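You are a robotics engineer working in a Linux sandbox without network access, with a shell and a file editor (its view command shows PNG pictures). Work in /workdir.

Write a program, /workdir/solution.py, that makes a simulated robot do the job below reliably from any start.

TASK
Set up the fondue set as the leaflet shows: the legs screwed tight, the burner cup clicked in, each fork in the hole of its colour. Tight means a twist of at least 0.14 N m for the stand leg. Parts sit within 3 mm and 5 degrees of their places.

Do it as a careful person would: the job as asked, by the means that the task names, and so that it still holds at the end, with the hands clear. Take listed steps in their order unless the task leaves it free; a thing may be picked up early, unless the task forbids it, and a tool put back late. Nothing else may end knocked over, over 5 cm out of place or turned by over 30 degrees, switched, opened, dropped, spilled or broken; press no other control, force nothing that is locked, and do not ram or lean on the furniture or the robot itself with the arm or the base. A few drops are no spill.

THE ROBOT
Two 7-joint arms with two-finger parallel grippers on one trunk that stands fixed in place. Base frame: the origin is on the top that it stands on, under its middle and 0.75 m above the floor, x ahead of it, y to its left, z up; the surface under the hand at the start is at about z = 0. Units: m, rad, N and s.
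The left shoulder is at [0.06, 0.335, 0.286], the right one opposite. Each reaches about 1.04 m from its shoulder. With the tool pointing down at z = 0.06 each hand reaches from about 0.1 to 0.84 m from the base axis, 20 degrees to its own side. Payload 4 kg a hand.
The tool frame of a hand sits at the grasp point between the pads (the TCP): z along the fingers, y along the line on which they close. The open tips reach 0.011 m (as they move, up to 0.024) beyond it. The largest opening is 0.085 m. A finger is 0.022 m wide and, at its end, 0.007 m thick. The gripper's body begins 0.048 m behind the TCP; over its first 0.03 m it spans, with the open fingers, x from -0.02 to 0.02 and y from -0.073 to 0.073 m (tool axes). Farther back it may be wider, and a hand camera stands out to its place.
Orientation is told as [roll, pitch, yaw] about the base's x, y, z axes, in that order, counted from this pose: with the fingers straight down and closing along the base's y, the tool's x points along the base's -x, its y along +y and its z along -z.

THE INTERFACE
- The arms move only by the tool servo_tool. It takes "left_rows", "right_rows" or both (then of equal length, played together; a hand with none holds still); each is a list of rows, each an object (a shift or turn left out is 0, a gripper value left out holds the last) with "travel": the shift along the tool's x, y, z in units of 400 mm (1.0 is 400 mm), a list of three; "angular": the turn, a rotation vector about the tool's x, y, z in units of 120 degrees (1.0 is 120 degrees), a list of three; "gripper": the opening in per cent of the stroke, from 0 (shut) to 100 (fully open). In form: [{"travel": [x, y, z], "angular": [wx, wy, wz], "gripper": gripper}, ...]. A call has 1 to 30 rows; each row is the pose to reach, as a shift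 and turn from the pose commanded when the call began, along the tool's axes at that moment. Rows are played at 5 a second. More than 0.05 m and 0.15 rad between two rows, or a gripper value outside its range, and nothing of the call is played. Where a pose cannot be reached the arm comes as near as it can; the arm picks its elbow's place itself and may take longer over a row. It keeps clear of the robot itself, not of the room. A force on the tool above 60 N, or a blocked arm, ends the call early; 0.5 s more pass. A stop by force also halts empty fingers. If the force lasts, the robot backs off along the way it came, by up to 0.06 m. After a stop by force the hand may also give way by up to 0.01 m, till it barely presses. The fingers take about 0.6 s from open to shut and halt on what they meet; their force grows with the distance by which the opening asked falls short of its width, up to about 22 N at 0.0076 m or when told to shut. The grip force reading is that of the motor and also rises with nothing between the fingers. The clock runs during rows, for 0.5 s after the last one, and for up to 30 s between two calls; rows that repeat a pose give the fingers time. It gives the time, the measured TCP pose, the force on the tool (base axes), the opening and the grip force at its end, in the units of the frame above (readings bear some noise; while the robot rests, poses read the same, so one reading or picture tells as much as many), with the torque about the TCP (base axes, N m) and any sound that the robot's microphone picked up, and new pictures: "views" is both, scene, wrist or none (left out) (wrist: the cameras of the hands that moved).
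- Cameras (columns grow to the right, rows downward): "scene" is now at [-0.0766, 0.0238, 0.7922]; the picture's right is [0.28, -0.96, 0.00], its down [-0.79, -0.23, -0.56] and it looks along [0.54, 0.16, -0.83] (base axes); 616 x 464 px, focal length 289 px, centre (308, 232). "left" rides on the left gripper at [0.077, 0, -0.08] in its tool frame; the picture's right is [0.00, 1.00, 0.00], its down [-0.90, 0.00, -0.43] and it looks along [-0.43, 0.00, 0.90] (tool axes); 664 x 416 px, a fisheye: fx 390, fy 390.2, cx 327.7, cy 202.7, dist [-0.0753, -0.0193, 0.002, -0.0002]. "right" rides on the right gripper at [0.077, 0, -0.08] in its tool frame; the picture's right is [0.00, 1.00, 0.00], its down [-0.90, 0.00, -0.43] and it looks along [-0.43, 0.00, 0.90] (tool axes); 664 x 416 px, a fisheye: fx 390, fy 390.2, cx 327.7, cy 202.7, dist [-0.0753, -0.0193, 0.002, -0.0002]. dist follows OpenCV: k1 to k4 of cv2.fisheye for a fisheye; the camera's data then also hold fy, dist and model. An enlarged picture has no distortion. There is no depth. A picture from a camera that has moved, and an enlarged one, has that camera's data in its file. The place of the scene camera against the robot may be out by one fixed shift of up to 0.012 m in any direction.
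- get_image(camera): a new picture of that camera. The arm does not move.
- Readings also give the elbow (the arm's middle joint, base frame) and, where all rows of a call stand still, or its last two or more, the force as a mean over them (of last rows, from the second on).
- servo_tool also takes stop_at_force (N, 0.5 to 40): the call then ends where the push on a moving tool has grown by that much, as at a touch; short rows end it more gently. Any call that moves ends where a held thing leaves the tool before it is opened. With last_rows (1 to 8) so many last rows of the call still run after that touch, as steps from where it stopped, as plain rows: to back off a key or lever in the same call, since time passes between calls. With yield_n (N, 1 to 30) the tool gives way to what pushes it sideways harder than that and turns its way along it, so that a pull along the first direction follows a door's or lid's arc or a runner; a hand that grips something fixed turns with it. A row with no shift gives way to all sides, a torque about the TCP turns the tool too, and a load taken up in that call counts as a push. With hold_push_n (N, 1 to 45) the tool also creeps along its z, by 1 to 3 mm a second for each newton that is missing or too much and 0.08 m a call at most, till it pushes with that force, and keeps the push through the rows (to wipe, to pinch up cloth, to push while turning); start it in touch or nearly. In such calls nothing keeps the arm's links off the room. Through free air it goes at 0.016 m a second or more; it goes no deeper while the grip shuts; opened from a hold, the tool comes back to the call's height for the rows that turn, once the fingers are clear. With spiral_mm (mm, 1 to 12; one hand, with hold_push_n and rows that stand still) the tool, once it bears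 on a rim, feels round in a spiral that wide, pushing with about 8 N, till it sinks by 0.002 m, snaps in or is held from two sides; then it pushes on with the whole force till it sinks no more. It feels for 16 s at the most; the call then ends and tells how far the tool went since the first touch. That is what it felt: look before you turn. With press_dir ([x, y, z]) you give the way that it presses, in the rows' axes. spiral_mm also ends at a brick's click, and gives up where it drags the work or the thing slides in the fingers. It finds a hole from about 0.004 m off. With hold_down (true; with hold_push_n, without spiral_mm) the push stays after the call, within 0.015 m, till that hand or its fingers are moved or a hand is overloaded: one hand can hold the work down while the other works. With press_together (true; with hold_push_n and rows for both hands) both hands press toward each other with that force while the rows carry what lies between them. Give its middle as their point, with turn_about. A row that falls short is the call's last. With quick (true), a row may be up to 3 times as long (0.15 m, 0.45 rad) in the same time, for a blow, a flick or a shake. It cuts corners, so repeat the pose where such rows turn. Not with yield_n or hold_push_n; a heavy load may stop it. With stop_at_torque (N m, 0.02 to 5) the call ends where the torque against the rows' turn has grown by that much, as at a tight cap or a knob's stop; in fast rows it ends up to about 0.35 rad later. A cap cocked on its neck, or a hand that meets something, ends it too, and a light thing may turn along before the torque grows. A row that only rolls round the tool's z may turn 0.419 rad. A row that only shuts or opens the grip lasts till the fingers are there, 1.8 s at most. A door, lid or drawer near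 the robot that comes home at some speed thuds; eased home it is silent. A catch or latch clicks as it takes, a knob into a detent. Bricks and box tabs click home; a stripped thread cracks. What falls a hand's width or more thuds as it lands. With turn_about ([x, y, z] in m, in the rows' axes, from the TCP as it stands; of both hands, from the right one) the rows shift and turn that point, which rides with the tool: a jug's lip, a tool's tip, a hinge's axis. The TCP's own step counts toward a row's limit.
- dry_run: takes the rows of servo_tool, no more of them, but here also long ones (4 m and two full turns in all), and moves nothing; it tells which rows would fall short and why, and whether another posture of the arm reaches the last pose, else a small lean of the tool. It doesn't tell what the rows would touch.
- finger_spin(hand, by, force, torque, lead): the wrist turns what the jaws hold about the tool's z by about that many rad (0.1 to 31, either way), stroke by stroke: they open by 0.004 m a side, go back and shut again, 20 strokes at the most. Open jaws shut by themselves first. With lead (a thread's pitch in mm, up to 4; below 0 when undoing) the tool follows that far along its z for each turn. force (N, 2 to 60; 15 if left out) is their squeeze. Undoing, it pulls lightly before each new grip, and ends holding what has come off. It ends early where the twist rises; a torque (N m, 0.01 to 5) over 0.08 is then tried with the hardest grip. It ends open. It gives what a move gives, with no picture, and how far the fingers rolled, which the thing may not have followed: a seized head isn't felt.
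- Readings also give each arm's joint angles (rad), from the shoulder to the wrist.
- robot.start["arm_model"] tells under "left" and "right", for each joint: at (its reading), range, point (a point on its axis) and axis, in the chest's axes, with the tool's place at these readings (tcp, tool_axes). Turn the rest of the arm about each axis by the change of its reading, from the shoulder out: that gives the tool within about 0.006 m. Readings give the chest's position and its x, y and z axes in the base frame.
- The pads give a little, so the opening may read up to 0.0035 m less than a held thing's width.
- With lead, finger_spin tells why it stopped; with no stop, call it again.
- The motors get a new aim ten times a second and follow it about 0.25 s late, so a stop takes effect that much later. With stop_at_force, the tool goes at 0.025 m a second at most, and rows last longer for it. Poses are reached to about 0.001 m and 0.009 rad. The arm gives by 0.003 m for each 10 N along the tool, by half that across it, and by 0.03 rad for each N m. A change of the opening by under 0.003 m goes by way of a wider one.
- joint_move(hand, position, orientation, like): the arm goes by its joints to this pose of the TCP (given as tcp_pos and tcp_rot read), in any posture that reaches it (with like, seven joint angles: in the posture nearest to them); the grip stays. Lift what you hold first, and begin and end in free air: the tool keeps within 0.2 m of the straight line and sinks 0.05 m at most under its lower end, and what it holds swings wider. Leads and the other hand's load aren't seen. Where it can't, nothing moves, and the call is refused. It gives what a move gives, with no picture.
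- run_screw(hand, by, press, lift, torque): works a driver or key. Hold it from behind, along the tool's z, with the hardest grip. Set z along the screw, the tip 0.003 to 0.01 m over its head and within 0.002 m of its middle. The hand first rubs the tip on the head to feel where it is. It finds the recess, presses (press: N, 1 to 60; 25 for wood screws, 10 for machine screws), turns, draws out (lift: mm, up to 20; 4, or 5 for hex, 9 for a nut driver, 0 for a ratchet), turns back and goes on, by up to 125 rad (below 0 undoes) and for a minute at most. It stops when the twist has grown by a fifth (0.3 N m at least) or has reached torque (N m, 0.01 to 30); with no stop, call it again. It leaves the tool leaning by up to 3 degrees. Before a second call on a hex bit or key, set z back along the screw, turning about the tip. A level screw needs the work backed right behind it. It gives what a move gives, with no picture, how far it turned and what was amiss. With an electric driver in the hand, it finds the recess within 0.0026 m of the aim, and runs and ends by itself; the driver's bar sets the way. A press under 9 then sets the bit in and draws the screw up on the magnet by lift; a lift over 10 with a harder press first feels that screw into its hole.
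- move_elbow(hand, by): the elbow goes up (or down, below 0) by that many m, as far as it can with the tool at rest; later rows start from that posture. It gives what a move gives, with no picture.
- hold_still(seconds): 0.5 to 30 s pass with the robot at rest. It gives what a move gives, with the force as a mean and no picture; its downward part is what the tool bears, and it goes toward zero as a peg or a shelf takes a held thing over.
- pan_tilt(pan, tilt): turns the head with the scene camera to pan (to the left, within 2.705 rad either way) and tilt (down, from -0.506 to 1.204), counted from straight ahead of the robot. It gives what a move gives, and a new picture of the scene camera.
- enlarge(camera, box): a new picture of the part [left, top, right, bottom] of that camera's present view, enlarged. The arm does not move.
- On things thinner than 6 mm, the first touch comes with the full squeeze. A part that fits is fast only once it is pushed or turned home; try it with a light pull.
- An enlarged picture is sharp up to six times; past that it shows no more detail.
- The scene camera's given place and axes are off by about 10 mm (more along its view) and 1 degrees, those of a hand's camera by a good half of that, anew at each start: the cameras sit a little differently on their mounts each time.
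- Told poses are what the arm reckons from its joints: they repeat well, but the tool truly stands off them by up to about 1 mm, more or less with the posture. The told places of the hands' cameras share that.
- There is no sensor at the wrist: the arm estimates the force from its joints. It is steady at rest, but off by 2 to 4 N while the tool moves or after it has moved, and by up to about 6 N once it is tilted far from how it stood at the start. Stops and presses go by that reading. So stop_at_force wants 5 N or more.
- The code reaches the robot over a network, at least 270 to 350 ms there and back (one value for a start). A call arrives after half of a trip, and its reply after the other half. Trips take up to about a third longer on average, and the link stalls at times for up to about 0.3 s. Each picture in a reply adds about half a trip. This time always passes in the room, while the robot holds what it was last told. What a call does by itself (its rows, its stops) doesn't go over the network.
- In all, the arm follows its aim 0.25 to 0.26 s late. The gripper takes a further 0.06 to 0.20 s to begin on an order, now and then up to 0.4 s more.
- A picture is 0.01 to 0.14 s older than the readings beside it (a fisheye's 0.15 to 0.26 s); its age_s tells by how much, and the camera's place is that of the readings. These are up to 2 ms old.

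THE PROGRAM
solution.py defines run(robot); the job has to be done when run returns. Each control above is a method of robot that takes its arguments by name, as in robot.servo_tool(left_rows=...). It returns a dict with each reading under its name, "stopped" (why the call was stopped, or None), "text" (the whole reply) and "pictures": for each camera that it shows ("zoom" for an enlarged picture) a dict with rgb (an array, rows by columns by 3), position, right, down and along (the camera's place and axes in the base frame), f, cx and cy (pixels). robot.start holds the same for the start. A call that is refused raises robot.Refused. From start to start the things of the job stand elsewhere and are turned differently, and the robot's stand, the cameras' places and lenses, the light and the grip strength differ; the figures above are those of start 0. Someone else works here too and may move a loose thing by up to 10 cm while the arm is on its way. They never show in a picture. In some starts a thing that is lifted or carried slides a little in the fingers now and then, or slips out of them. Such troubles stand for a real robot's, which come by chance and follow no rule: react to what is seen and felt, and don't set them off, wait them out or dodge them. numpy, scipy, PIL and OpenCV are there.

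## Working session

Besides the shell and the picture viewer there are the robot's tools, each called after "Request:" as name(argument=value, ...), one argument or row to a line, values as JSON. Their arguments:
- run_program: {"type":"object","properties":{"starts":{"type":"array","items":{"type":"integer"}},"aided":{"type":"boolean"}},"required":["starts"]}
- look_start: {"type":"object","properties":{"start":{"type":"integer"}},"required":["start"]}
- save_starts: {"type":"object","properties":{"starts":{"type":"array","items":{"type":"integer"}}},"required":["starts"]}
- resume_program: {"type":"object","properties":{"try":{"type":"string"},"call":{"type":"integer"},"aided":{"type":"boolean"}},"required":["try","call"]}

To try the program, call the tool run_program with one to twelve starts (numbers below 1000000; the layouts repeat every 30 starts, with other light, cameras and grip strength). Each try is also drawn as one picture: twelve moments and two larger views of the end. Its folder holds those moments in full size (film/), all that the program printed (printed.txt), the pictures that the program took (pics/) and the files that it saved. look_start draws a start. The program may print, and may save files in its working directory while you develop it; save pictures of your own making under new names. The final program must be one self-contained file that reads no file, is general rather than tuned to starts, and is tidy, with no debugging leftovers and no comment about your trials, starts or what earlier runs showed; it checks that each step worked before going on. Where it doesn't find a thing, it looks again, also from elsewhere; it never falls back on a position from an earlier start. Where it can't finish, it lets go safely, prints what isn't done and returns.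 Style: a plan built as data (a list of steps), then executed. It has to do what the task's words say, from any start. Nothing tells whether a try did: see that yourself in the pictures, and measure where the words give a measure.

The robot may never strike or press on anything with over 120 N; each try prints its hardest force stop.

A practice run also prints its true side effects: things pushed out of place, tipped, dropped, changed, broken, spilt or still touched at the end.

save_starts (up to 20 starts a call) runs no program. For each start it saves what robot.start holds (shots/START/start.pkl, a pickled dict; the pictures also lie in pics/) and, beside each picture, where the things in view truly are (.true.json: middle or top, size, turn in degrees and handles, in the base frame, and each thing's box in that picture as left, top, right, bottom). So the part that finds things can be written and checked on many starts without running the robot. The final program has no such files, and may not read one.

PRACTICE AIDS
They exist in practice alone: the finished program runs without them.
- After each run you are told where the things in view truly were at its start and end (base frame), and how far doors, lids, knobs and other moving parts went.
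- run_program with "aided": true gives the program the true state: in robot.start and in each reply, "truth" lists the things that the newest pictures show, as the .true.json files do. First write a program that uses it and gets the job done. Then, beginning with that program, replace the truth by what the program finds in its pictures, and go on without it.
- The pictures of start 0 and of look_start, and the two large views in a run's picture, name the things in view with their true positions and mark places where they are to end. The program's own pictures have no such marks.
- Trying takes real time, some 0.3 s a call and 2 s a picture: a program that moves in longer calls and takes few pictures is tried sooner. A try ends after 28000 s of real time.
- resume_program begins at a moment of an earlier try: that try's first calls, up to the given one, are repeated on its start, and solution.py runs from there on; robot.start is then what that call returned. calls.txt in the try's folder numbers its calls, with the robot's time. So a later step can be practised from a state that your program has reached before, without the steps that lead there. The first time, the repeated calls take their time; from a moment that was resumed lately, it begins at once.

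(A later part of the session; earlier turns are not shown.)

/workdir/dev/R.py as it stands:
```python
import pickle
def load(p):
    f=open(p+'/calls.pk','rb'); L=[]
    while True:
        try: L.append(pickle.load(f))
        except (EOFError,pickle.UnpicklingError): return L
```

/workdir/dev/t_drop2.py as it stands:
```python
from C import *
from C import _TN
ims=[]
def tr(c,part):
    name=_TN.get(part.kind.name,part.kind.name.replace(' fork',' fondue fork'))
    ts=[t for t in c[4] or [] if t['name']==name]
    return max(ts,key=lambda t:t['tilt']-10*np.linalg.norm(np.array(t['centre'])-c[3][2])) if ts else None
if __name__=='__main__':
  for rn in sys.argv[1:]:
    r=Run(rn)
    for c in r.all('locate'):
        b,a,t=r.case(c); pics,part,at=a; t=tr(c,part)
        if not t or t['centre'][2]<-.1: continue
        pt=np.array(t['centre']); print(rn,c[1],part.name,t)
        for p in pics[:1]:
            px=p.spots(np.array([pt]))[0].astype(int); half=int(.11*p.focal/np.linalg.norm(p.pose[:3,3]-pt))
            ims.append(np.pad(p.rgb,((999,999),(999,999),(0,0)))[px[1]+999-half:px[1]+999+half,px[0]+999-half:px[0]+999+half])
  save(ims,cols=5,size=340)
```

```bash
cd /workdir; sed -n 1,300p src/g_job.py
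```

```text
# ------------------------------------------------------------------------------ the job

@dataclass
class Step:
    action: Callable
    text: str
    part: str = None
    kind: Kind = None
    place: np.ndarray = None    # in the board's frame; for a fork, from its hole


@dataclass
class Load:
    """A part in a hand, and its pose in the tool's axes."""
    hand: Hand
    part: Part
    held: np.ndarray


THREAD_PITCH, THREAD_LENGTH = 0.001, 0.004
NIP_GRIP = 27       # N; so gripped, a leg's foot prises the fingers apart at 0.3 to 0.5 N m, which spares the thread
FULL_SQUEEZE = 0.0076   # how far the opening asked falls short of a thing's width at the hardest grip
TOUCH, KNOCK = 7, 12    # N; the forces that end a move that is meant to touch, and one that is not
SURVEY = [(0.47, 0.38), (0.16, 0.4), (0.16, 0.12)]     # x, and y out from the board's middle


class Job:
    def __init__(self, robot, plan):
        self.link = Link(robot)
        self.hands = [Hand(self.link, name) for name in ("left", "right")]
        eye = camera_pose(robot.start["pictures"]["scene"])
        self.head = Lens(self.link, "scene", eye, [0.01, 0.01, 0.02] + [0.012] * 3)
        self.steps = [step for step in plan if step.part]
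        self.parts = {step.part: Part(step.part, step.kind) for step in self.steps}
        self.bench = Bench(list(self.parts.values()))
        self.parked = {hand: resting(hand, Obstacles([MAST])) for hand in self.hands}
        self.load, self.banned, self.rolled = None, [], 0.0

    # -- getting about

    def other(self, hand):
        return self.hands[hand is self.hands[0]]

    def solids(self, hand, *without, planning=True):
        """What is in a hand's way; for planning, the other arm is taken to be parked."""
        other = self.other(hand)
        arm = other.solids(self.parked[other].posture if planning else other.posture)
        return self.bench.solids(*without) + self.bench.room + [MAST] + arm

    def obstacles(self, hand, *without):
        return Obstacles(self.solids(hand, *without))

    def travel(self, choice):
        hand, load = choice.hand, self.load
        balls, without = gripper_balls(hand.opening), []
        if load and load.hand is hand:
            balls, without = np.vstack([balls, carried(load.held, load.part.kind.balls())]), [load.part]
        if np.abs(hand.posture - choice.posture).max() < 0.25 and apart(hand.pose, choice.waiting)[0] < 0.02:
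            hand.go(choice.waiting)
        else:
            obstacles = Obstacles(self.solids(hand, *without, planning=False) + [SLAB])
            hand.travel(choice.waiting, choice.posture, balls, obstacles)

    def park(self, hand):
        if np.linalg.norm(hand.pose[:3, 3] - self.parked[hand].tool[:3, 3]) > 0.02:
            self.parked[hand] = resting(hand, Obstacles(self.bench.room + [MAST]))
            self.travel(self.parked[hand])

    def bring(self, choice):
        self.park(self.other(choice.hand))
        self.travel(choice)

    def view(self, hands, target, distance, seen_from):
        """A picture of the table round a point, from a side from which it has not been seen."""
        choices = [best_view(hand, target, distance, self.solids(hand), seen_from) for hand in hands]
        choice = min(filter(None, choices), key=lambda choice: choice.cost, default=None)
        if choice is None:
            return None
        self.bring(choice)
        seen_from.append(choice.tool)
        return choice.hand.look_wide()

    # -- finding things

    def find_board(self):
        """Find the board with the head's camera; if need be, move the arms away and turn the head."""
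        data = self.link.robot.start["pictures"]["scene"]
        for pan in (0.0, 0.35, -0.35, None):
            if self.bench.find_board(Picture(data, self.head, camera_pose(data))):
                return
            if pan is None:
                raise Setback("the board and the leaflet were not found")
            for hand in self.hands:
                self.park(hand)
            data = self.link.call("pan_tilt", pan=pan, tilt=0.95)["pictures"]["scene"]

    def survey(self, step):
        """Find the board, fit the hands' cameras to it, and look the table over for the parts."""
        self.find_board()
        pictures = []
        for hand, side in zip(self.hands, (1, -1)):
            hand.grip(0.05)
            seen_from, fits = [], 0
            while fits < 2:
                if len(seen_from) == 5:
                    raise Setback(f"the {hand.name} camera does not show the board clearly")
                picture = self.view([hand], apply(self.bench.board.pose, [0, -0.04, 0.02]), 0.24, seen_from)
                if picture is None:
                    raise Setback(f"the {hand.name} hand cannot get over the board")
                if self.bench.calibrate(pictures + [picture]):
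                    pictures.append(picture)
                    fits += 1
            hand.grip(STROKE)
            for picture in pictures[-2:]:
                self.bench.search(picture, self.unsure())
            for target in self.lookouts(side):
                if picture := self.unsure() and self.view([hand], target, 0.33, []):
                    self.bench.search(picture, self.unsure())
        seen_from, holder = [], apply(self.bench.board.pose, np.mean(HOLES, axis=0) + HOLDER_TOP * Z)
        while not self.bench.read_holes(pictures):
            pictures.append(len(seen_from) < 3 and self.view(self.hands, holder, 0.13, seen_from))
            if not pictures[-1]:
                raise Setback("the colours of the holes cannot be made out")
        for part in self.bench.parts:
            if part.pose is None:
                part.lost_at = self.bench.board.pose[:3, 3]
        self.find_lost()

    def unsure(self):
        return [part for part in self.bench.parts if part.sure < 0.75]

    def lookouts(self, side):
        return [np.array([x, self.bench.board.pose[1, 3] - 0.04 + side * y, 0]) for x, y in SURVEY]

    def find_lost(self):
        """Look for each part whose place is not known: where it last was, then everywhere."""
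        seen_from = {}
        for distance in (0.28, 0.33, 0.2):
            targets = [part.lost_at for part in self.bench.parts if part.pose is None] * 2
            targets += [apply(self.bench.board.pose, [0, -0.04, 0]), *self.lookouts(1), *self.lookouts(-1)]
            for target in targets:
                lost = [part for part in self.bench.parts if part.pose is None]
                if not lost:
                    return
                if picture := self.view(self.hands, target, distance, seen_from.setdefault(tuple(target), [])):
                    self.bench.search(picture, lost)
        for part in self.bench.parts:
            if part.pose is None:
                raise Hopeless(f"the {part.name} was not found")

    def check_board(self):
        """Look at the board from above, in case that it has been moved."""
        seen_from = []
        for distance in (0.26, 0.3, 0.34):
            picture = self.view(self.hands, apply(self.bench.board.pose, [0, -0.04, 0.04]), distance, seen_from)
            if picture and self.bench.track_board([picture]) is not None:
                return
        raise Hopeless("the board was not found again")

    # -- taking hold

    def choose_carry(self, part, goals):
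        """The best grasp by either hand; of parts that are alike, the handiest one is taken."""
        best, handiest, limit = None, part, 20
        for twin in self.bench.parts:
            if twin.kind is part.kind and not twin.fitted:
                for hand in sorted(self.hands, key=lambda hand: np.linalg.norm(hand.pose[:3, 3] - twin.middle())):
                    if choice := best_carry(hand, twin, goals, self.obstacles(hand, twin), self.banned, limit):
                        best, handiest, limit = choice, twin, choice.cost
        part.pose, handiest.pose = handiest.pose, part.pose
        return best

    def reach(self, part, hold, choose):
        """Bring open fingers round a part, by the grasp that choose() gives. Returns the hand."""
        for _ in range(6):
            self.find_lost()
            choice = choose()
            if choice is None:
                self.banned.clear()
                raise Awkward(f"no way was found to take hold of the {part.name}")
            hand, planned = choice.hand, part.pose
            hand.grip(hold.width + hold.slack)
            self.bring(choice)
            if part.fitted:
                self.bench.track_board([hand.look_wide()])
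            else:
                self.bench.review(hand.look_wide(), part)
            if any(other.pose is None for other in self.bench.parts):
                continue
            part.pose = part.kind.turned_like(part.pose, planned)
            grasp = inverse(planned) @ choice.tool
            distance, angle = apart(part.pose, planned)
            if distance > 0.01 or angle > 0.1:
                continue
            if not pick_choices(hand, part, hold, part.pose @ grasp, self.obstacles(hand, part)):
                continue
            points = part.kind.points(inverse(grasp))
            clear = fingertip(hold.width) - points[np.abs(points[:, 0]) < 0.02, 2].min() + 0.01
            hand.go(part.pose @ grasp @ shift(z=-clear), 0.015)
            if not self.bench.pinpoint(hand.look(part.kind.points(part.pose)), part) and not part.fitted:
                hand.go(choice.waiting)
                continue
            tool = part.pose @ grasp
            hand.go(tool @ shift(z=-clear))
            if not hand.ease(tool, 9):
                self.banned.append((hand, tool))
                raise Setback(f"the fingers met something on their way to the {part.name}")
            hand.steady(tool)
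            return hand
        raise Setback(f"the {part.name} does not stay where it is seen")

    def clasp(self, part, hold, choose):
        """Close the fingers on a part. Returns the hand."""
        hand = self.reach(part, hold, choose)
        tool = hand.pose
        hand.grip(0)
        if abs(hand.opening - hold.width) > 0.003:
            self.banned.append((hand, tool))
            if hand.opening < hold.width / 2:
                part.lose()
            hand.grip(hold.width + hold.slack)
            raise Setback(f"the fingers did not close on the {part.name}")
        return hand

    def take(self, part, goals):
        """Take hold of a part so that it can be brought to one of the poses that goals() gives."""
        hand = self.clasp(part, part.kind.hold, lambda: self.choose_carry(part, goals()))
        self.load = Load(hand, part, inverse(hand.pose) @ part.pose)
        return hand

    def pick(self, part, goals):
        """Take hold of a part and lift it."""
        hand = self.take(part, goals)
        tool, rise = hand.pose, rise_from(part.kind, part.pose)
        if part.kind in FORKS:
            self.bench.spent += part.solids()[len(part.kind.solids):]
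        part.pose = None
        came = hand.ease(raised(tool, 0.015), KNOCK)
        self.check_hold()
        if not came:
            self.let_go()
            raise Setback(f"the {part.name} does not come up")
        hand.go(raised(tool, rise), 0.015)
        self.check_hold()

    def check_hold(self):
        if self.load.hand.opening < self.load.part.kind.hold.width / 2:
            raise Setback(f"the {self.load.part.name} has slipped from the fingers")

    # -- putting down

    def look_in_hand(self, points=()):
        """Measure the held part anew. Returns the pictures, which also show the given points."""
        load = self.load
        hand, part = load.hand, load.part
        self.check_hold()
        pictures = [hand.look_wide(), hand.look(np.vstack([part.kind.points(hand.pose @ load.held), *points]))]
        held = self.bench.in_hand(pictures, part, load.held)
        if held is None:
            raise Setback(f"the {part.name} is not seen in the fingers as it was taken")
        load.held = held
        for picture in pictures:
            picture.fingers += [solid.at(hand.pose @ held) for solid in part.kind.solids]
        return pictures

    def aim(self, place):
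        """Look at the held part and the board together. Returns the tool pose that seats the part."""
        load = self.load
        kind, seat = load.part.kind, self.bench.board.pose @ place
        near = np.linalg.norm((load.hand.pose @ load.held - seat)[:3, 3]) < kind.depth + 0.02
        for _ in range(2):
            board = self.bench.track_board(self.look_in_hand(apply(seat, dots(15, 1000 * kind.depth)) if near else []))
            if board is not None:
                return kind.turned_like(board @ place, load.hand.pose @ load.held) @ inverse(load.held)
            self.link.call("hold_still", seconds=0.5)
        raise Setback("the board is not where it was")

    def carry_over(self, place):
        """Bring the held part over its place. Returns the tool pose that seats it."""
        load = self.load
        hand, kind = load.hand, load.part.kind
        for _ in range(4):
            choice = best_place(hand, kind, load.held, kind.turns(self.bench.board.pose @ place), self.obstacles(hand))
            if choice is None:
                raise Setback(f"the {load.part.name} cannot be put in as it is held")
            self.bring(choice)
            tool = self.aim(place)
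            distance, angle = apart(tool, choice.tool)
            if distance < 0.006 and angle < 0.08:
                return tool
        raise Setback(f"the {load.part.name} keeps moving in the fingers")

    def lower(self, tool, step=0.002):
        """Lower the held part till it touches. Returns how far over the given pose the tool then is."""
        hand = self.load.hand
        hand.slide(raised(hand.pose, tool[2, 3] - hand.pose[2, 3] - 0.01), step, stop_at_force=TOUCH)
        return hand.pose[2, 3] - tool[2, 3]
```

```bash
cd /workdir; sed -n 301,560p src/g_job.py; cat src/h_run.py
```

```text
    def insert(self, place):
        """Put the held part into its place; if it lands on the rim, look again, or feel for the place."""
        hand, kind = self.load.hand, self.load.part.kind
        tool, hover = self.carry_over(place), kind.depth + 0.008
        step = 0.002 if kind.depth < 0.03 else 0.004
        for attempt in range(4):
            for _ in range(3):
                if not hand.ease(raised(tool, hover), KNOCK):
                    raise Setback(f"the {self.load.part.name} met something over its place")
                before, tool = tool, self.aim(place)
                if apart(tool, before)[0] < 0.0015:
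                    break
            hand.steady(raised(tool, hover))
            short = self.lower(tool, step)
            if short > kind.play and (attempt or kind in FORKS):
                hand.rows([{}] * 5, hold_push_n=8, spiral_mm=4, press_dir=(-hand.pose[2, :3]).tolist())
                short = self.lower(tool, step)
            self.check_hold()
            if short < kind.play or not hand.ease(raised(hand.pose, hover - short), KNOCK):
                return
        raise Setback(f"the {self.load.part.name} does not go into its place")

    def let_go(self):
        """Open the fingers a little and draw them away from the part that they held."""
        load, self.load = self.load, None
        hand, hold = load.hand, load.part.kind.hold
        load.part.pose, load.part.sure = hand.pose @ load.held, 0.0
        hand.grip(hold.width + min(hold.slack, 0.012))
        hand.go(backed(hand.pose), 0.012)
        return hand

    def confirm(self, hand, part, place, leeway=0.003):
        """Make sure that a part sits in its place; if it does not seem to, look from other sides too."""
        points, seen_from = part.kind.points(part.pose), [hand.pose]
        picture = hand.look_wide()
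        while picture and not self.bench.sits([picture, hand.look(points)], part, place, leeway):
            picture = len(seen_from) < 3 and self.view([hand], points.mean(0), 0.17, seen_from)
        if not part.fitted:
            if not part.sure:
                part.lose()
            raise Setback(f"the {part.name} does not sit in its place")

    def free_places(self, kind):
        """For each free spot of the table, the handiest first, the poses in which a part may rest there."""
        bench, rest = self.bench, kind.rests[-1 if kind in FORKS else 0].pose
        spots = apply(bench.board.pose, [-0.07, -0.04, 0]) + lattice(0.04, 0.2 * X, 0.5 * Y)
        size = np.linalg.norm(kind.points(rest)[:, :2], axis=1).max()
        obstacles = Obstacles(bench.solids() + bench.room + bench.spent)
        gaps = obstacles.gaps(np.c_[spots + 0.01 * Z, np.full(len(spots), size)], 0.08)
        reaches = np.min([np.linalg.norm(spots[:, :2] - hand.arm.shoulder[:2], axis=1) for hand in self.hands], axis=0)
        costs = 2 * np.abs(reaches - 0.38) + 0.3 * np.linalg.norm(spots - bench.board.pose[:3, 3], axis=1) - 5 * gaps
        return [[shift(*spots[k]) @ turn(Z, yaw) @ rest for yaw in around(12)]
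                for k in np.argsort(costs)[:60] if gaps[k] > 0.01]

    def set_aside(self):
        """Put the held part down on a free spot of the table."""
        load = self.load
        hand, kind = load.hand, load.part.kind
        for goals in self.free_places(kind):
            if choice := best_place(hand, kind, load.held, goals, self.obstacles(hand)):
                self.bring(choice)
                hand.go(raised(choice.tool, 0.05))
                self.lower(raised(choice.tool, -0.004), 0.003)
                self.let_go()
                load.part.pose = min(goals, key=lambda goal: apart(goal, choice.tool @ load.held)[1])
                load.part.lost_at = load.part.middle() * [1, 1, 0]
                return
        raise Hopeless(f"there is no free spot for the {load.part.name}")

    # -- the steps' actions

    def place(self, step):
        return shift(*self.bench.holes.get(step.kind, np.zeros(3))) @ step.place

    def put(self, part, place):
        """Bring a part to a place on the board, and keep hold of it."""
        def goals():
            return part.kind.turns(self.bench.board.pose @ place)

        part.fitted = False
        try:
            self.pick(part, goals)
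        except Awkward:
            self.pick(part, lambda: sum(self.free_places(part.kind)[:24:4], []))
            self.set_aside()
            self.pick(part, goals)
        self.insert(place)

    def fit(self, step):
        """Put a part into its place."""
        part = self.parts[step.part]
        self.put(part, step.place)
        self.confirm(self.let_go(), part, step.place)

    def plant(self, step):
        """Put a fork into its hole. One that hangs in the hole is not drawn out, as its tines would catch."""
        part, place = self.parts[step.part], self.place(step)
        if part.pose is not None and lean(part.pose) < 0.3:
            hand = self.take(part, lambda: [part.pose])
            self.lower(raised(hand.pose, place[2, 3] - part.pose[2, 3]))
        else:
            self.put(part, place)
        self.confirm(self.let_go(), part, place, 0.005)

    def click(self, step):
        """Put a part in and press it till it clicks."""
        part = self.parts[step.part]
        self.link.heard.clear()
        self.put(part, step.place)
        hand = self.load.hand
        for force in (15, 30):
            if "snap" not in self.link.heard:
                hand.rows([{}] * 8, hold_push_n=force, press_dir=(-hand.pose[2, :3]).tolist())
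        clicked = "snap" in self.link.heard
        self.confirm(self.let_go(), part, step.place)
        if not clicked:
            raise Setback(f"the {part.name} did not click")

    def stand(self, step):
        """Stand a leg on its stud."""
        part, place = self.parts[step.part], raised(step.place, THREAD_LENGTH)
        self.put(part, place)
        self.confirm(self.let_go(), part, place, 0.005)
        self.rolled = 0.0

    def on_stud(self, step):
        """Whether a step's leg stands on its stud, screwed down or not."""
        self.find_lost()
        part = self.parts[step.part]
        part.fitted = apart(part.pose, self.bench.board.pose @ step.place)[0] < 0.008 and lean(part.pose) < 0.2
        return part.fitted

    def cheapest_grasp(self, best, part):
        return cheapest([best(hand, part, self.obstacles(hand, part)) for hand in self.hands])

    def screw(self, step):
        """Spin a leg down its thread, till the twist rises or it has had more than all its turns."""
        part, turns = self.parts[step.part], 2 * math.pi * THREAD_LENGTH / THREAD_PITCH
        if not self.on_stud(step):
            self.stand(step)
        hand = self.clasp(part, part.kind.hold, lambda: self.cheapest_grasp(best_spin, part))
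        for _ in range(8):
            reply = self.link.call("finger_spin", hand=hand.name, by=float(np.clip(turns + 6 - self.rolled, 3, 31)),
                                   force=22, torque=0.2, lead=1000 * THREAD_PITCH)
            self.rolled += reply["fingers rolled"]
            if self.rolled > turns + (-1 if reply["stopped"] else 5):
                break
        hand.go(backed(hand.pose), 0.012)
        self.rolled = min(self.rolled, turns) - 2 * math.pi     # a repeated step gives it one more turn at least
        self.confirm(hand, part, step.place)

    def nip(self, hand, part, squeeze):
        """Grip a leg's foot and swing round it. True if the leg stood fast, and so prised the fingers apart."""
        way = swung(part, hand.pose)
        hand.grip(FOOT.width - squeeze)
        openings = [hand.opening]
        for before, after in zip(way, way[1:]):
            hand.nudge(inverse(before) @ after)
            openings.append(hand.opening)
        hand.grip(FOOT.width + FOOT.slack)
        hand.nudge(inverse(way[-1]) @ way[0])
        return (openings - np.minimum.accumulate(openings)).max() > 0.0007

    def tighten(self, step):
        """Turn a leg by its foot, on whose flats the fingers act as a spanner, till it has stood fast twice."""
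        part = self.parts[step.part]
        if not self.on_stud(step):
            self.screw(step)
        hand = self.clasp(part, FOOT, lambda: self.cheapest_grasp(best_nip, part))
        squeeze, fast = FULL_SQUEEZE * NIP_GRIP / float(hand.reading("grasp_force")), 0
        hand.grip(FOOT.width + FOOT.slack)
        for _ in range(5):
            if fast < 2:
                fast += self.nip(hand, part, squeeze)
        hand.go(backed(hand.pose), 0.012)
        self.confirm(hand, part, step.place)
        if fast < 2:
            raise Setback(f"the {part.name} did not come tight")

    def inspect(self, step):
        """Look the set over from several sides, and put back what has left its place."""
        doubtful, seen_from = [done for done in self.steps if done.kind in (LID, *FORKS)], []
        while doubtful and len(seen_from) < 4:
            picture = self.view(self.hands, apply(self.bench.board.pose, [0, -0.09, 0.15]), 0.17, seen_from)
            if picture is None:
                break
            doubtful = [done for done in doubtful
                        if not self.bench.sits([picture], self.parts[done.part], self.place(done), 0.005)]
        for done in doubtful:
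            print(f"The {done.part} has left its place.")
            self.do(done)

    def withdraw(self, step=None):
        """Clear both hands away."""
        for hand in self.hands:
            self.park(hand)

    # -- when something has gone wrong

    def recover(self):
        """Get back to empty hands in free air."""
        if load := self.load:
            hand, part = load.hand, load.part
            hand.grip(0)
            pose = hand.pose @ load.held
            if hand.opening < part.kind.hold.width / 2:
                part.pose, self.load = pose, None
                part.lose()
            elif hand.ease(raised(hand.pose, max(rise_from(part.kind, pose), 0)), KNOCK):
                self.set_aside()
            else:
                self.let_go()
        for hand in self.hands:
            gap = self.obstacles(hand).gaps(carried(hand.pose, gripper_balls(hand.opening))).min()
            if hand.pose[2, 3] < TRAVEL_HEIGHT + 0.02 or gap < 0.015:
                hand.ease(backed(hand.pose), 15)

    def do(self, step):
        """Carry a step out; after a setback, begin it anew."""
        for attempt in range(6):
            try:
                if attempt:
                    self.recover()
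                    if attempt > 1 and self.bench.holes:
                        self.check_board()
                step.action(self, step)
                self.banned.clear()
                return
            except Setback as setback:
                print(f"Setback ({step.text}): {setback}.")
        raise Hopeless("it failed too often")

    def give_up(self):
        """Put down what is held, on a free spot or else right where it is, and clear the hands away."""
        with suppress(Setback, Hopeless):
            self.recover()
        with suppress(Setback):
            if self.load:
                self.lower(shift(), 0.004)
                self.let_go()
            self.withdraw()


# ------------------------------------------------------------------------------ the plan

PLAN = [
    Step(Job.survey, "find the board and the parts"),
    *[Step(action, f"{verb} the {nth} leg", f"{nth} leg", LEG, shift(*stud) @ shift(z=BOARD_TOP))
      for nth, stud in zip(("first", "second", "third"), STUDS)
      for action, verb in ((Job.stand, "put on"), (Job.screw, "screw down"), (Job.tighten, "tighten"))],
    Step(Job.click, "click the burner cup in", "burner cup", CUP, shift(z=BOARD_TOP)),
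    Step(Job.fit, "put the fuel tin into the cup", "fuel tin", TIN, shift(z=0.022)),
    Step(Job.fit, "put the damper on the tin", "damper", DAMPER, shift(z=0.053)),
    Step(Job.fit, "put the pot ring on the legs", "pot ring", RING, shift(z=0.098)),
    Step(Job.fit, "put the pot on the ring", "pot", POT, shift(z=0.105) @ turn(Z, math.radians(110))),
    Step(Job.fit, "put the crock into the pot", "crock", CROCK, shift(z=0.12)),
    Step(Job.fit, "put the lid on", "lid", LID, shift(z=0.172)),
    *[Step(Job.plant, f"put the {kind.name} into its hole", kind.name, kind, shift(z=HOLDER_TOP - kind.depth))
      for kind in FORKS],
    Step(Job.inspect, "look the set over"),
    Step(Job.withdraw, "clear the hands away"),
]


def run(robot):
    cv2.setNumThreads(1)
    job = Job(robot, PLAN)
    for done, step in enumerate(PLAN):
        try:
            job.do(step)
        except Hopeless as reason:
            job.give_up()
            print(f"Stopped: {reason}. Not done: " + "; ".join(step.text for step in PLAN[done:]) + ".")
            return
    print("The fondue set is set up.")
```

```bash
cd /workdir; cat dev/ed.py; cat dev/C.py; cat src/../dev/logger.py 2>/dev/null || ls src dev | head -150
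```

```text
def sub(f,a,b,n=1):
    f='/workdir/src/'+f; s=open(f).read(); assert s.count(a)>=1,(f,a)
    if n==1: assert s.count(a)==1,(f,a,s.count(a))
    open(f,'w').write(s.replace(a,b))
def cut(f,a,b,new):
    "replace from the start of a up to (not including) b"
    f='/workdir/src/'+f; s=open(f).read(); assert s.count(a)==1,(f,a,s.count(a)); i=s.index(a); j=s.index(b,i+1) if b else len(s)
    open(f,'w').write(s[:i]+new+s[j:])
A,O,B,C,D,E,F,G,H='a_base.py a2_outline.py b_parts.py c_vision.py d_hand.py e_plan.py f_bench.py g_job.py h_run.py'.split()
# replay of logged Bench calls
import os,sys; os.environ['OMP_NUM_THREADS']='1'; os.environ['OPENBLAS_NUM_THREADS']='1'
sys.path.insert(0,'/workdir/dev')
from S import *
from R import load
from PIL import Image
cv2.setNumThreads(1)
KINDS={'first leg':LEG,'second leg':LEG,'third leg':LEG,**{k.name:k for k in [CUP,TIN,DAMPER,RING,POT,CROCK,LID,*FORKS]}}
_TN={'leg':'stand leg','damper':'burner damper','pot':'fondue pot','crock':'dip crock','lid':'fondue lid'}
class Run:
    def __init__(s,name):
        s.name=name; s.dir=f'/workdir/runs/{name}'; L=load(s.dir); s.start=L[0]; s.calls={r[0]:r for r in L[1:]}
        for c,p in s.start['pictures'].items(): p['rgb']=np.array(Image.open(glob.glob(f'{s.dir}/pics/000_{c}.png')[0]).convert('RGB'))
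        s.files=dict(zip([r[0] for r in L[1:] if r[1]=='enlarge'],sorted(glob.glob(s.dir+'/pics/*_zoom.png'),key=lambda f:int(os.path.basename(f).split('_')[0]))))
        s.cases=[]; f=open(s.dir+'/cases.pk','rb')
        while True:
            try: s.cases.append(pickle.load(f))
            except (EOFError,pickle.UnpicklingError): break
    def pic(s,e,LN):
        _,n,lens,carrier,opening,mount,wood,fingers=e
        d=dict(s.calls[n][3]['cams']['zoom']); d['rgb']=np.array(Image.open(s.files[n]).convert('RGB'))
        LN[lens].mount.values=mount.copy(); LN[lens].wood=wood
        p=Picture(d,LN[lens],carrier,opening); p.fingers=[Solid(*f) for f in fingers]; p.n=n; p.truth=s.calls[n][3].get('truth'); return p
    def case(s,c):
        name,n,parts,args,truth=c; LN=lenses(s.start)
        b=Bench([Part(nm,KINDS[nm],*rest) for nm,*rest in parts[2:]]); b.board.pose=parts[0][1]; b.leaflet.pose=parts[1][1]; b.room=room(b.board.pose)
        def dec(x):
            if isinstance(x,tuple) and x[0]=='pic': return s.pic(x,LN)
            if isinstance(x,tuple) and x[0]=='part': return [p for p in b.parts if p.name==x[1]][0]
            if isinstance(x,list): return [dec(y) for y in x]
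            return x
        return b,dec(args),truth
    def get(s,name,n): return s.case([c for c in s.cases if c[0]==name and c[1]==n][0])
    def all(s,name,part=None):
        return [c for c in s.cases if c[0]==name and (part is None or any(isinstance(a,tuple) and a[0]=='part' and part in a[1] for a in c[3]))]
def tof(kind,pose,truth):
    b=kind.balls()[:,:3]; c=(b.max(0)+b.min(0))/2
    if kind in FORKS: c=np.array([0,0,.0885])
    name=_TN.get(kind.name,kind.name.replace(' fork',' fondue fork'))
    ts=[t for t in truth or [] if t['name']==name]
    if not ts or pose is None: return None,np.full(3,np.nan)
    cs=[apply(pose@turn(Z,a),c) for a in (around(3) if kind is RING else [0])]
    t,c=min(((t,c) for t in ts for c in cs),key=lambda tc:np.linalg.norm(tc[0]['centre']-tc[1]))
    return t,(c-t['centre'])*1e3
def runs(prefix): return sorted([os.path.basename(d) for d in glob.glob(f'/workdir/runs/{prefix}_start*')],key=lambda n:int(n.split('start')[1]))
def save(ims,path='/tmp/v.png',cols=3,size=520):
    ims=[cv2.resize(i,(size,size),interpolation=cv2.INTER_AREA) for i in ims]
    while len(ims)%cols: ims.append(np.zeros_like(ims[0]))
    Image.fromarray(np.vstack([np.hstack(ims[i:i+cols]) for i in range(0,len(ims),cols)])).save(path)
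import pickle, time, os, builtins
np.set_printoptions(precision=1,suppress=True,linewidth=220,floatmode='fixed')
_OUT=open(os.environ.get('OUTTXT','out.txt'),'w',buffering=1); _LOG=open(os.environ.get('CALLS','calls.pk'),'wb'); _N=[0]; TRUTH={}; SUP=[]; JOB=[]
def P(*a): builtins.print(*a,file=_OUT)
def print(*a): P('!!',*a); builtins.print(*a)
_call=Link.call
def _logged(self,control,**k):
    if not _N[0]: pickle.dump({a:(v if a!='pictures' else {c:{x:y for x,y in p.items() if x!='rgb'} for c,p in v.items()}) for a,v in self.robot.start.items()},_LOG)
    _N[0]+=1
    try: r=_call(self,control,**k)
    except Setback as e: P(' #',_N[0],'REFUSED',str(e)[:200]); pickle.dump((_N[0],control,k,str(e)),_LOG); raise
    rec={a:v for a,v in r.items() if a not in('pictures','arm_model')}
    rec['cams']={c:{a:v for a,v in p.items() if a!='rgb'} for c,p in r.get('pictures',{}).items()}
    pickle.dump((_N[0],control,k,rec),_LOG); _LOG.flush()
    if 'truth' in r and r.get('pictures'): TRUTH['now']=r['truth']
    keep=[l.replace('the force on the tool changed by as much as was asked','force').split('; the commanded')[0][:170] for l in r['text'].split('\n') if l and not l.startswith(('left_','right_','chest','head','clock')) and 'joints allow' not in l and ' times' not in l]
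    if keep and control not in('get_image','enlarge'): P(' #',_N[0],control,r.get('clock'),' | '.join(keep))
    return r
Link.call=_logged
_TN={'leg':'stand leg','damper':'burner damper','pot':'fondue pot','crock':'dip crock','lid':'fondue lid'}
def cmp(kind,pose):
    if pose is None: return 'None'
    b=kind.balls()[:,:3]; c=(b.max(0)+b.min(0))/2
    if kind in FORKS: c=np.array([0,0,.0885])
    name=_TN.get(kind.name,kind.name.replace(' fork',' fondue fork'))
    ts=[t for t in TRUTH.get('now') or [] if t['name']==name]
    if not ts: return ''
    cs=[apply(pose@turn(Z,a),c) for a in (around(3) if kind is RING else [0])]
    t,c=min(((t,c) for t in ts for c in cs),key=lambda tc:np.linalg.norm(tc[0]['centre']-tc[1]))
    return 'err %s lean %.1f/%s'%((c-t['centre'])*1e3,np.degrees(lean(pose)),t['tilt'])+(' yaw %.1f/%s'%(np.degrees(heading(pose[:,0])),t['yaw']) if kind.period else '')
def _tw(a,b): return untwist(inverse(a)@b)*[1e3,1e3,1e3,57.3,57.3,57.3] if a is not None and b is not None else None
_sup=Sighting.support
def _s(self): v=_sup(self); SUP.append('%.2f/%d'%(v,len(self.rows))); return v
Sighting.support=_s
_CASES=open(os.environ.get('CASES','cases.pk'),'wb')
_look=Lens.look
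def _l(self,*a,**k):
    p=_look(self,*a,**k); p.n=_N[0]; return p
Lens.look=_l
def _enc(x):
    if isinstance(x,Picture): return ('pic',getattr(x,'n',0),x.lens.name,x.carrier,x.opening,x.lens.mount.values.copy(),x.lens.wood,[(f.pose,f.half,f.ring,f.flare,f.skin) for f in x.fingers])
    if isinstance(x,Part): return ('part',x.name)
    if isinstance(x,list): return [_enc(y) for y in x]
    return x
def _case(name,b,a):
    pickle.dump((name,_N[0],[(p.name,p.pose,p.sure,p.lost_at,p.fitted) for p in [b.board,b.leaflet,*b.parts]],_enc(list(a)),TRUTH.get('now')),_CASES); _CASES.flush()
def wrap(cls,name,show):
    f=getattr(cls,name)
    def g(self,*a,**k):
        if cls is Bench: _case(name,self,a)
        n=len(SUP); before=show(self,a,None,None); r=f(self,*a,**k)
        t=show(self,a,r,before)
        if t: P('  ',name,'#%d'%_N[0],t,' '.join(SUP[n:][-4:]))
        del SUP[n:]; return r
    setattr(cls,name,g)
wrap(Bench,'calibrate',lambda s,a,r,b:1 if b is None else f'{r} {untwist(s.board.pose)[[0,1,5]]*1e3}')
wrap(Bench,'in_hand',lambda s,a,r,b:1 if b is None else f'{_tw(a[2],r)} '+(cmp(a[1].kind,a[0][0].carrier@r) if r is not None else ''))
wrap(Bench,'track_board',lambda s,a,r,b:[s.board.pose] if b is None else f'{_tw(b[0],r)}')
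wrap(Bench,'pinpoint',lambda s,a,r,b:[a[1].pose] if b is None else f'{r} {_tw(b[0],a[1].pose)} {cmp(a[1].kind,a[1].pose)}')
wrap(Bench,'review',lambda s,a,r,b:[{p:p.pose for p in s.parts}] if b is None else f'{a[1].sure:.2f} {cmp(a[1].kind,a[1].pose)} '+' '.join(f'[{p.name} MOVED {None if p.pose is None else (p.pose-q)[:3,3]*1e3}]' for p,q in b[0].items() if q is not None and (p.pose is None or np.linalg.norm((p.pose-q)[:3,3])>.006)))
wrap(Bench,'search',lambda s,a,r,b:[[p for p in a[1] if p.pose is None]] if b is None else b[0] and f'found {[p.name for p in b[0] if p.pose is not None]}'[:100])
_ref=refine; LAST=[]
def refine(s,g,*a): _ref(s,g,*a); LAST[:]=[s,g]
wrap(Bench,'sits',lambda s,a,r,b:1 if b is None else f'{r} {LAST[1][0].values*[1e3,1e3,1e3,57.3,57.3,57.3]} {cmp(a[1].kind,LAST[1][0].pose)}')
wrap(Bench,'read_holes',lambda s,a,r,b:1 if b is None else f'{r} '+' '.join('%s:%.0f'%(k.name[:3],v[0]*1e3) for k,v in s.holes.items()))
def _legs():
    return ' '.join('%s %s z%.1f'%(t['name'][-4:],t['yaw'],t['centre'][2]*1e3) for t in TRUTH.get('now') or [] if t['name'] in('stand leg','fondue base'))
wrap(Job,'confirm',lambda s,a,r,b:1 if b is None else (_legs() if a[1].kind is LEG else ''))
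wrap(Job,'cheapest_grasp',lambda s,a,r,b:[time.process_time()] if b is None else (f'{r.hand.name} cost {r.cost:.1f} tilt {np.pi-lean(r.tool):.2f}' if r else 'NONE')+' cpu %.1f'%(time.process_time()-b[0]))
_gr=Hand.grip
def _g(self,o):
    r=_gr(self,o)
    if self.reading('grasp_force')>3 and abs(self.opening-FOOT.width)<.003: P('   grip #%d %.4f -> %.4f %.1f N'%(_N[0],o,self.opening,self.reading('grasp_force')))
    return r
Hand.grip=_g
wrap(Job,'lower',lambda s,a,r,b:1 if b is None else f'short {r*1e3:.1f} F {s.load.hand.reading("wrist_force")}')
wrap(Job,'choose_carry',lambda s,a,r,b:[time.process_time()] if b is None else (f'{r.hand.name} cost {r.cost:.1f} tilt {np.pi-lean(r.tool):.2f} at {a[0].pose[:3,3]*1e3}' if r else 'NONE')+' cpu %.1f'%(time.process_time()-b[0]))
_do=Job.do
def _d(self,step):
    JOB[:]=[self]; P('==',step.text,'#%d'%_N[0],'t',self.link.readings['clock'],'cpu %.0f'%time.process_time())
    try: return _do(self,step)
    except Hopeless: raise
    except Exception:
        import traceback; P(traceback.format_exc()); raise
Job.do=_d
_nip=Job.nip
def _n(self,hand,part,squeeze):
    O=[]; sl=hand.slide
    def s2(*a,**k):
        O.append('%.1f/%.2f'%(hand.opening*1e3,hand.reading('ft_torque')[2])); return sl(*a,**k)
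    hand.slide=s2
    try: r=_nip(self,hand,part,squeeze)
    finally: del hand.slide
    p=hand.pose[:2,3]; tr=sorted([(np.linalg.norm(p-t['centre'][:2]),t['yaw']) for t in self.link.readings.get('truth') or [] if t['name']=='stand leg'])
    P('   nip #%d'%_N[0],r,' '.join(O),'yaw',tr[0][1] if tr else None,'elbow',hand.reading('elbow')*1e3); return r
Job.nip=_n
```

```bash
cd /workdir/dev; cat t_loc.py; cat x3.py; cat t_slips.py; cat build.sh; ls ../runs | tail -30
```

```text
from t_drop2 import *
import time
def overlay(b,pic,part,pose,pt):
    px=pic.spots(np.array([pt]))[0].astype(int); half=int(.11*pic.focal/np.linalg.norm(pic.pose[:3,3]-pt)); k=340/(2*half)
    im=np.pad(pic.rgb,((999,999),(999,999),(0,0)))[px[1]+999-half:px[1]+999+half,px[0]+999-half:px[0]+999+half]; im=cv2.resize(im,(340,340),interpolation=cv2.INTER_CUBIC)
    if pose is not None:
        for p in b.sighting(pic,part,lambda:pose).pixels(): cv2.circle(im,tuple(map(int,(p-px+half+.5)*k)),1,(0,255,0),-1)
    return im
def cases(sel):
    for rn in sel:
        if rn=='026':
            for name,ns,pt,pn,tilt in [('026_start121',(414,416,420),(.324,.557,.05),'crock',70),('026_start124',(335,338,340),(.365,-.105,.041),'damper',120)]:
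                r=Run(name); cs=[r.get('search',n) for n in ns]; b=cs[0][0]; pics=[c[1][0] for c in cs]; part=[p for p in b.parts if p.name==pn][0]
                yield name,ns[0],b,pics,part,part.lost_at,dict(centre=pt,tilt=tilt)
            continue
        r=Run(rn)
        for c in r.all('locate'):
            b,a,t=r.case(c); pics,part,at=a; t=tr(c,part)
            if t and t['centre'][2]>-.1: yield rn,c[1],b,pics,part,at,t
if __name__=='__main__':
  ims=[]
  for rn,n,b,pics,part,at,t in cases(sys.argv[2:]):
    if sys.argv[1]!='all' and not any(x in part.name for x in sys.argv[1].split(',')): continue
    for p in pics: b.take_white(p)
    t0=time.process_time(); sure,pose=b.locate(pics,part,at); pt=np.array(t['centre']); bb=part.kind.balls()[:,:3]; c=(bb.max(0)+bb.min(0))/2
    print(rn,n,part.name,'sure %.2f'%sure,None if pose is None else (np.round((apply(pose,c)-pt)*1e3).tolist(),round(np.degrees(lean(pose)))),t['tilt'],'%.0fs'%(time.process_time()-t0),flush=True)
    ims.append(overlay(b,pics[0],part,pose,pt))
  save(ims,cols=6,size=300)


def run(robot):
    cv2.setNumThreads(1)
    job = Job(robot, PLAN); job.do(PLAN[0]); b = job.bench
    seed = int(abs(robot.start['left_tcp_pos'][0]) * 1e4); rng = np.random.default_rng(seed); DISPLAY = SHOW
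    names = ['lid', 'crock', 'pot', 'pot ring', 'damper', 'fuel tin', 'burner cup', 'first leg', 'red fork', 'white fork', 'blue fork', 'yellow fork']
    for name in names:
        step = [s for s in PLAN if s.part == name][0]; part = job.parts[name]; kind = part.kind
        P('== drop', name, '#%d' % _N[0])
        try:
            old = part.pose
            job.pick(part, lambda: kind.turns(b.board.pose @ job.place(step)))
            load = job.load; hand = load.hand; job.look_in_hand()
            def go(h, tools):
                ob = Obstacles(job.solids(h, planning=False) + [SLAB]); ch = []
                for t in tools:
                    if ob.gaps(carried(t, gripper_balls(h.opening))).min() < .02: continue
                    ch += [Choice(c, h, t, t, q) for q, c in zip(*h.options([t], ob))]
                c = cheapest(ch)
                if c: job.travel(c)
                return c
            if DISPLAY and kind not in FORKS and kind is not LEG:
                side = 1 if hand.name == 'left' else -1; other = job.other(hand)
                go(hand, [shift(.36, b.board.pose[1, 3] * .3 + side * .1, .42) @ turn(X, -side * a) @ turn(Z, r) @ DOWN for a in (1.57, 1.8) for r in around(8)])
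                pose = hand.pose @ load.held
                for off in (.45, 1.0):
                    if go(other, [pose @ turn(Z, a) @ turn(Y, off) @ turn(Z, r) @ shift(z=-.13) for a in around(8) for r in around(6)]):
                        pic = other.look(kind.points(pose)); _case('show', b, [pic, part, pose])
                job.park(other)
            here = old[:3, 3] * [1, 1, 0]; there = (b.board.pose @ job.place(step))[:3, 3] * [1, 1, 0]
            at = here + rng.uniform(0, .9) * (there - here); at[0] = max(at[0], .24)
            tilt = 0 if kind in FORKS or kind is LEG else rng.choice([.5, 1.2, 1.6, 1.9])
            if kind in FORKS:
                tools = [shift(*at) @ shift(z=.16 + .05 * k) @ turn(Z, rng.uniform(-.7, .7)) @ turn(Y, -rng.uniform(0, .5)) @ frame((0, 0, 0), hand.pose[:3, :3]) for k in range(4) for _ in range(4)]
            else:
                tools = [shift(*at) @ shift(z=z) @ turn(Z, y) @ turn(Y, s * tilt) @ DOWN for z in (.2, .24) for y in around(12) for s in (1, -1)]
            go(hand, tools)
            v = hand.pose[:3, :3].T @ unit(there - here) * rng.uniform(0, .02)
            hand.rows([{'travel': (v * k / .4).tolist(), 'gripper': 0 if k < 2 else 100} for k in range(1, 6)])
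            job.load = None; part.pose = None
            job.link.call('hold_still', seconds=3)
            hand.ease(raised(hand.pose, .04), 15)
            seen, pics = [], []
            tn = _TN.get(kind.name, kind.name.replace(' fork', ' fondue fork'))
            for k in range(3):
                pic = job.view(job.hands, at, .28, seen)
                if pic: b.take_white(pic); pics.append(pic)
                ts = [t for t in TRUTH.get('now') or [] if t['name'] == tn]
                if ts and k == 0:
                    t = min(ts, key=lambda t: np.linalg.norm(t['centre'] - at) - (kind is LEG) * t['tilt'])
                    P('   landed', t['centre'], 'tilt', t['tilt'], 'from', at * 1e3)
                    if np.linalg.norm((t['centre'] - at)[:2]) > .12: at = np.array(t['centre']) * [1, 1, 0]
            _case('locate', b, [pics, part, at])
        except (Setback, Hopeless) as e:
            P('!!', e)
            if job.load:
                job.load.hand.grip(STROKE); job.load = None
            part.pose = None
        b.parts.remove(part) if False else None
        part.pose = shift(5, 5, 0)
    job.withdraw()
import glob,os,numpy as np
from R import load
for d in sorted(glob.glob('/workdir/runs/0[12]*_start*')):
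    if d.split('/')[-1]<'018' or not os.path.exists(d+'/calls.pk') or not os.path.exists(d+'/out.txt'): continue
    L=load(d); step={}
    for l in open(d+'/out.txt'):
        if l.startswith('==') and '#' in l: step[int(l.split('#')[1].split()[0])]=l[3:].split(' #')[0]
    ev=[]
    for r in L[1:]:
        if isinstance(r[3],dict) and 'left the tool' in str(r[3].get('stopped')):
            h='left' if '(left' in r[3]['stopped'] else 'right'
            s=step[max(k for k in step if k<r[0])]
            ev.append('   #%d %s %s z %.0f %s'%(r[0],s,r[1],r[3][h+'_tcp_pos'][2]*1e3,r[3].get('heard')))
    print(os.path.basename(d),end='\n' if ev else ' ')
    for e in ev: print(e)
#!/bin/bash
# usage: build.sh src-parts... (names in src or dev)
cd /workdir; : > solution.py
for f in "$@"; do if [ -f src/$f.py ]; then cat src/$f.py; else cat dev/$f.py; fi >> solution.py; done
python3 -m py_compile solution.py
024_start18
024_start19
024_start25
024_start4
025_start12
025_start20
025_start21
025_start22
025_start23
025_start24
025_start26
025_start27
025_start28
025_start29
025_start3
025_start6
026_start121
026_start122
026_start124
026_start125
026_start127
026_start128
026_start129
026_start130
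026_start138
026_start140
026_start142
026_start146
027_start1
027_start9
```

```bash
cd /workdir/dev; python3 t_slips.py; cat mock.py | head -150; cat t3.py; cat S.py | head -40
```

```text
018_start0 018_start1
   #236 put the damper on the tin joint_move z 216 thud
018_start10 018_start11 018_start12 018_start2
   #175 click the burner cup in servo_tool z 126 None
   #397 put the lid on servo_tool z 182 None
018_start25 018_start4 018_start5 018_start7 018_start8 018_start9
   #399 put the lid on joint_move z 205 None
024_start0 024_start11 024_start12 024_start13 024_start14 024_start15 024_start16 024_start17 024_start18 024_start19 024_start25 024_start4 025_start12 025_start20 025_start21 025_start22 025_start23 025_start24 025_start26 025_start27 025_start28 025_start29 025_start3
   #259 tighten the third leg servo_tool z 45 None
025_start6
   #272 click the burner cup in servo_tool z 148 None
026_start121
   #411 put the crock into the pot joint_move z 227 thud
026_start122
   #274 click the burner cup in servo_tool z 160 None
026_start124
   #332 put the damper on the tin joint_move z 170 thud
026_start125 026_start127
   #587 put the white fork into its hole servo_tool z 136 None
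026_start128 026_start129
   #393 put the pot on the ring servo_tool z 168 None
   #409 put the pot on the ring servo_tool z 158 None
026_start130
   #580 put the green fork into its hole servo_tool z 137 None
026_start138 026_start140 026_start142 026_start146 027_start1 027_start9
   #176 drop damper joint_move z 199 thud
import pickle,numpy as np,copy
from scipy.spatial.transform import Rotation
class Mock:
    class Refused(Exception): pass
    def __init__(s,G,start,truth=()):
        s.G=G; s.start=start; s.r={k:v for k,v in start.items()}; s.truth=list(truth); s.t=0; s.n=0
        s.arms={h:G['Arm'](start['arm_model'][h],np.array([0,0,.2858])) for h in ('left','right')}
        s.q={h:np.array(start[h+'_joint angles']) for h in s.arms}; s.op={h:start[h+'_opening'] for h in s.arms}
    def tool(s,h): return s.arms[h].forward(s.q[h][None])[2][0]
    def reply(s,stopped=None,text=''):
        r=dict(s.r); r.pop('arm_model',None); s.n+=1; s.t+=0.85
        for h in s.arms:
            T=s.tool(h); r[h+'_tcp_pos']=T[:3,3].tolist(); r[h+'_tcp_rot']=Rotation.from_matrix((T@s.G['DOWN'])[:3,:3]).as_euler('xyz').tolist(); r[h+'_joint angles']=s.q[h].tolist(); r[h+'_opening']=s.op[h]
        r.update(stopped=stopped,text=text,clock=round(s.t,1)); return r
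    def servo_tool(s,left_rows=None,right_rows=None,**k):
        text=''
        for h,rows in (('left',left_rows),('right',right_rows)):
            if not rows: continue
            assert len(rows)<=30; T=s.tool(h); last=np.zeros(6)
            for row in rows:
                v=np.r_[np.array(row.get('travel',[0,0,0]))*.4,np.array(row.get('angular',[0,0,0]))*2.0944]
                assert np.linalg.norm((v-last)[:3])<=0.05 and np.linalg.norm((v-last)[3:])<=0.42
                s.t+=max(0.2,np.linalg.norm((v-last)[:3])/0.025 if 'stop_at_force' in k else 0); last=v
                q=s.arms[h].settle(s.q[h],T@s.G['twist'](v))
                if s.arms[h].slack(q).min()<0: text='out of reach'; break
                s.q[h]=q
                if 'gripper' in row: s.op[h]=row['gripper']*.00085; s.t+=0.5
        return s.reply(text=text)
    def joint_move(s,hand,position,orientation,like):
        T=s.G['frame'](position,Rotation.from_euler('xyz',orientation).as_matrix())@s.G['DOWN']
        q=s.arms[hand].settle(np.array(like),T); s.t+=0.8+np.abs(q-s.q[hand]).max()/0.33; s.q[hand]=q; return s.reply()
    def pic(s,cam):
        p=dict(rgb=np.zeros((8,8,3),np.uint8),position=np.array([0,0,.8]),right=np.array([0,-1.,0]),down=np.array([-1.,0,0]),along=np.array([0,0,-1.]),f=300,cx=300,cy=200)
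        s.t+=2.5; return dict(stopped=None,text='',pictures={cam:p},truth=s.truth)
    def get_image(s,camera): return s.pic(camera)
    def enlarge(s,camera,box): return s.pic('zoom')
    def pan_tilt(s,pan,tilt): r=s.reply(); r.update(s.pic('scene')); return r
    def finger_spin(s,**k): s.t+=120; return s.reply('the twist at the wrist rose to the torque asked for')
# kinematic run with vision stubbed by truth
import os,sys,time,pickle; os.environ['OUTTXT']='/tmp/out%s.txt'%sys.argv[1]; os.environ['CALLS']='/tmp/calls.pk'; os.environ['CASES']='/tmp/cases.pk'
sys.path.insert(0,'/workdir/dev'); from mock import Mock; from lay import things
exec(open('/workdir/solution.py').read())
KN={'stand leg':LEG,'burner cup':CUP,'fuel tin':TIN,'burner damper':DAMPER,'pot ring':RING,'fondue pot':POT,'dip crock':CROCK,'fondue lid':LID}
src=open('/workdir/dev/S.py').read(); exec(src[src.index('def truth_pose'):src.index('STARTS')])
class M(Mock):
    def finger_spin(s,**k): s.t+=120; r=s.reply('rose to the torque',''); r['fingers rolled']=25; return r
    def servo_tool(s,**k):
        job=JOB[0]; h='left' if 'left_rows' in k else 'right'; rows=k[h+'_rows']
        if k.get('stop_at_force')==TOUCH:
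            n=len(rows); step=np.linalg.norm(rows[0]['travel'])*.4; k[h+'_rows']=rows[:n-round(.006/step)]
        r=Mock.servo_tool(s,**k); r['heard']='snap'
        if rows[-1].get('gripper')==0: s.op[h]=r[h+'_opening']=CUR[0].width
        r[h+'_grasp_force']=30; r[h+'_elbow']=[0,0,0]
        if 'stop_at_torque' in k: r['stopped']='torque'
        return r
CUR=[None]; _r=Job.reach
def reach(self,part,hold,choose): CUR[0]=hold; return _r(self,part,hold,choose)
Job.reach=reach
_np=Job.nip
Job.nip=lambda *a:_np(*a) or True
def fb(self,pic):
    t=[t for t in T if t['name']=='fondue base'][0]; self.board.pose=shift(t['centre'][0],t['centre'][1]+.0425); self.room=room(self.board.pose); self.leaflet.pose=self.board.pose@shift(.13,-.03); return True
def search(self,pic,parts):
    L=[truth_pose(t) for t in T if t['name'] in KN or 'fondue fork' in t['name']]
    for p in self.parts:
        m=[x for x in L if x[0] is p.kind]
        if p.pose is None:
            if m: p.pose=m[0][1]; p.sure=1
            else: p.pose=shift(.3,5+len(p.name)); p.sure=1; P('missing',p.name)
        if m: L[:]=[x for x in L if x is not m[0]]
def sits(self,pics,part,place,leeway): part.fitted=True; part.pose=part.kind.turned_like(self.board.pose@place,part.pose); return True
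def rh(s,p): s.holes=dict(zip(FORKS,HOLES)); return True
Bench.read_holes=rh
Bench.calibrate=lambda s,p:True; Bench.search=search; Bench.review=lambda *a:None; Bench.pinpoint=lambda *a:True
Bench.in_hand=lambda s,p,part,held:held; Bench.track_board=lambda s,p:s.board.pose; Bench.sits=sits
for s in map(int,sys.argv[2:]):
    T=things(s); start=pickle.load(open(f'/workdir/shots/{s}/start.pkl','rb')); m=M(globals(),start); t0=time.process_time(); P('#### start',s)
    builtins.print('start',s,len(T),end=': '); run(m); builtins.print('   t %.0f calls %d cpu %.0f'%(m.t,m.n,time.process_time()-t0),flush=True)
import sys; sys.path.insert(0,'/workdir/dev')
from V import *
from lay import things
for f in ('f_bench',): exec(open(f'/workdir/src/{f}.py').read())
KN={'stand leg':LEG,'burner cup':CUP,'fuel tin':TIN,'burner damper':DAMPER,'pot ring':RING,'fondue pot':POT,'dip crock':CROCK,'fondue lid':LID}
def truth_pose(t):
    k=KN.get(t["name"]) or FORKS[FORK_COLOURS.index(t["name"].split()[0])]; c=np.array(t['centre']); yaw=np.radians(t['yaw'])
    if k in FORKS: return k,shift(*c)@turn(Z,yaw)@turn(X,-np.radians(t['tilt']))@shift(z=-0.0885)
    T=shift(c[0],c[1],t['foot_top_z'][0])@turn(Z,yaw)
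    if k is POT: T=T@shift(-0.032)
    if k is RING: T=T@turn(Z,np.pi/2)@shift(-0.0185)
    return k,T
STARTS=(0,3,5,8,10,12,16,19,20,24,27,29)
def survey(s,tags=('survey',)):
    D=pickle.load(open(f'/workdir/runs/016_start{s}/log.pkl','rb')); LN=lenses(shot(s))
    for n,l in LN.items(): l.mount=Guess(D['mounts'][n],[.005]*3+[.01]*3)
    pics=[Picture(e['data'],LN[e['lens']],e['carrier'],e['opening']) for e in D['log'] if e['tag'] in tags]
    T={}
    for e in D['log']:
        for t in e['truth'] or []: T[t['name'],tuple(t['centre'])]=t
    b=Bench([]); b.board.pose=D['board']; b.leaflet.pose=D['leaflet']
    return b,pics,[Part(t['name'],*truth_pose(t)) for t in T.values() if t['name'] in KN or 'fondue fork' in t['name']],T
```

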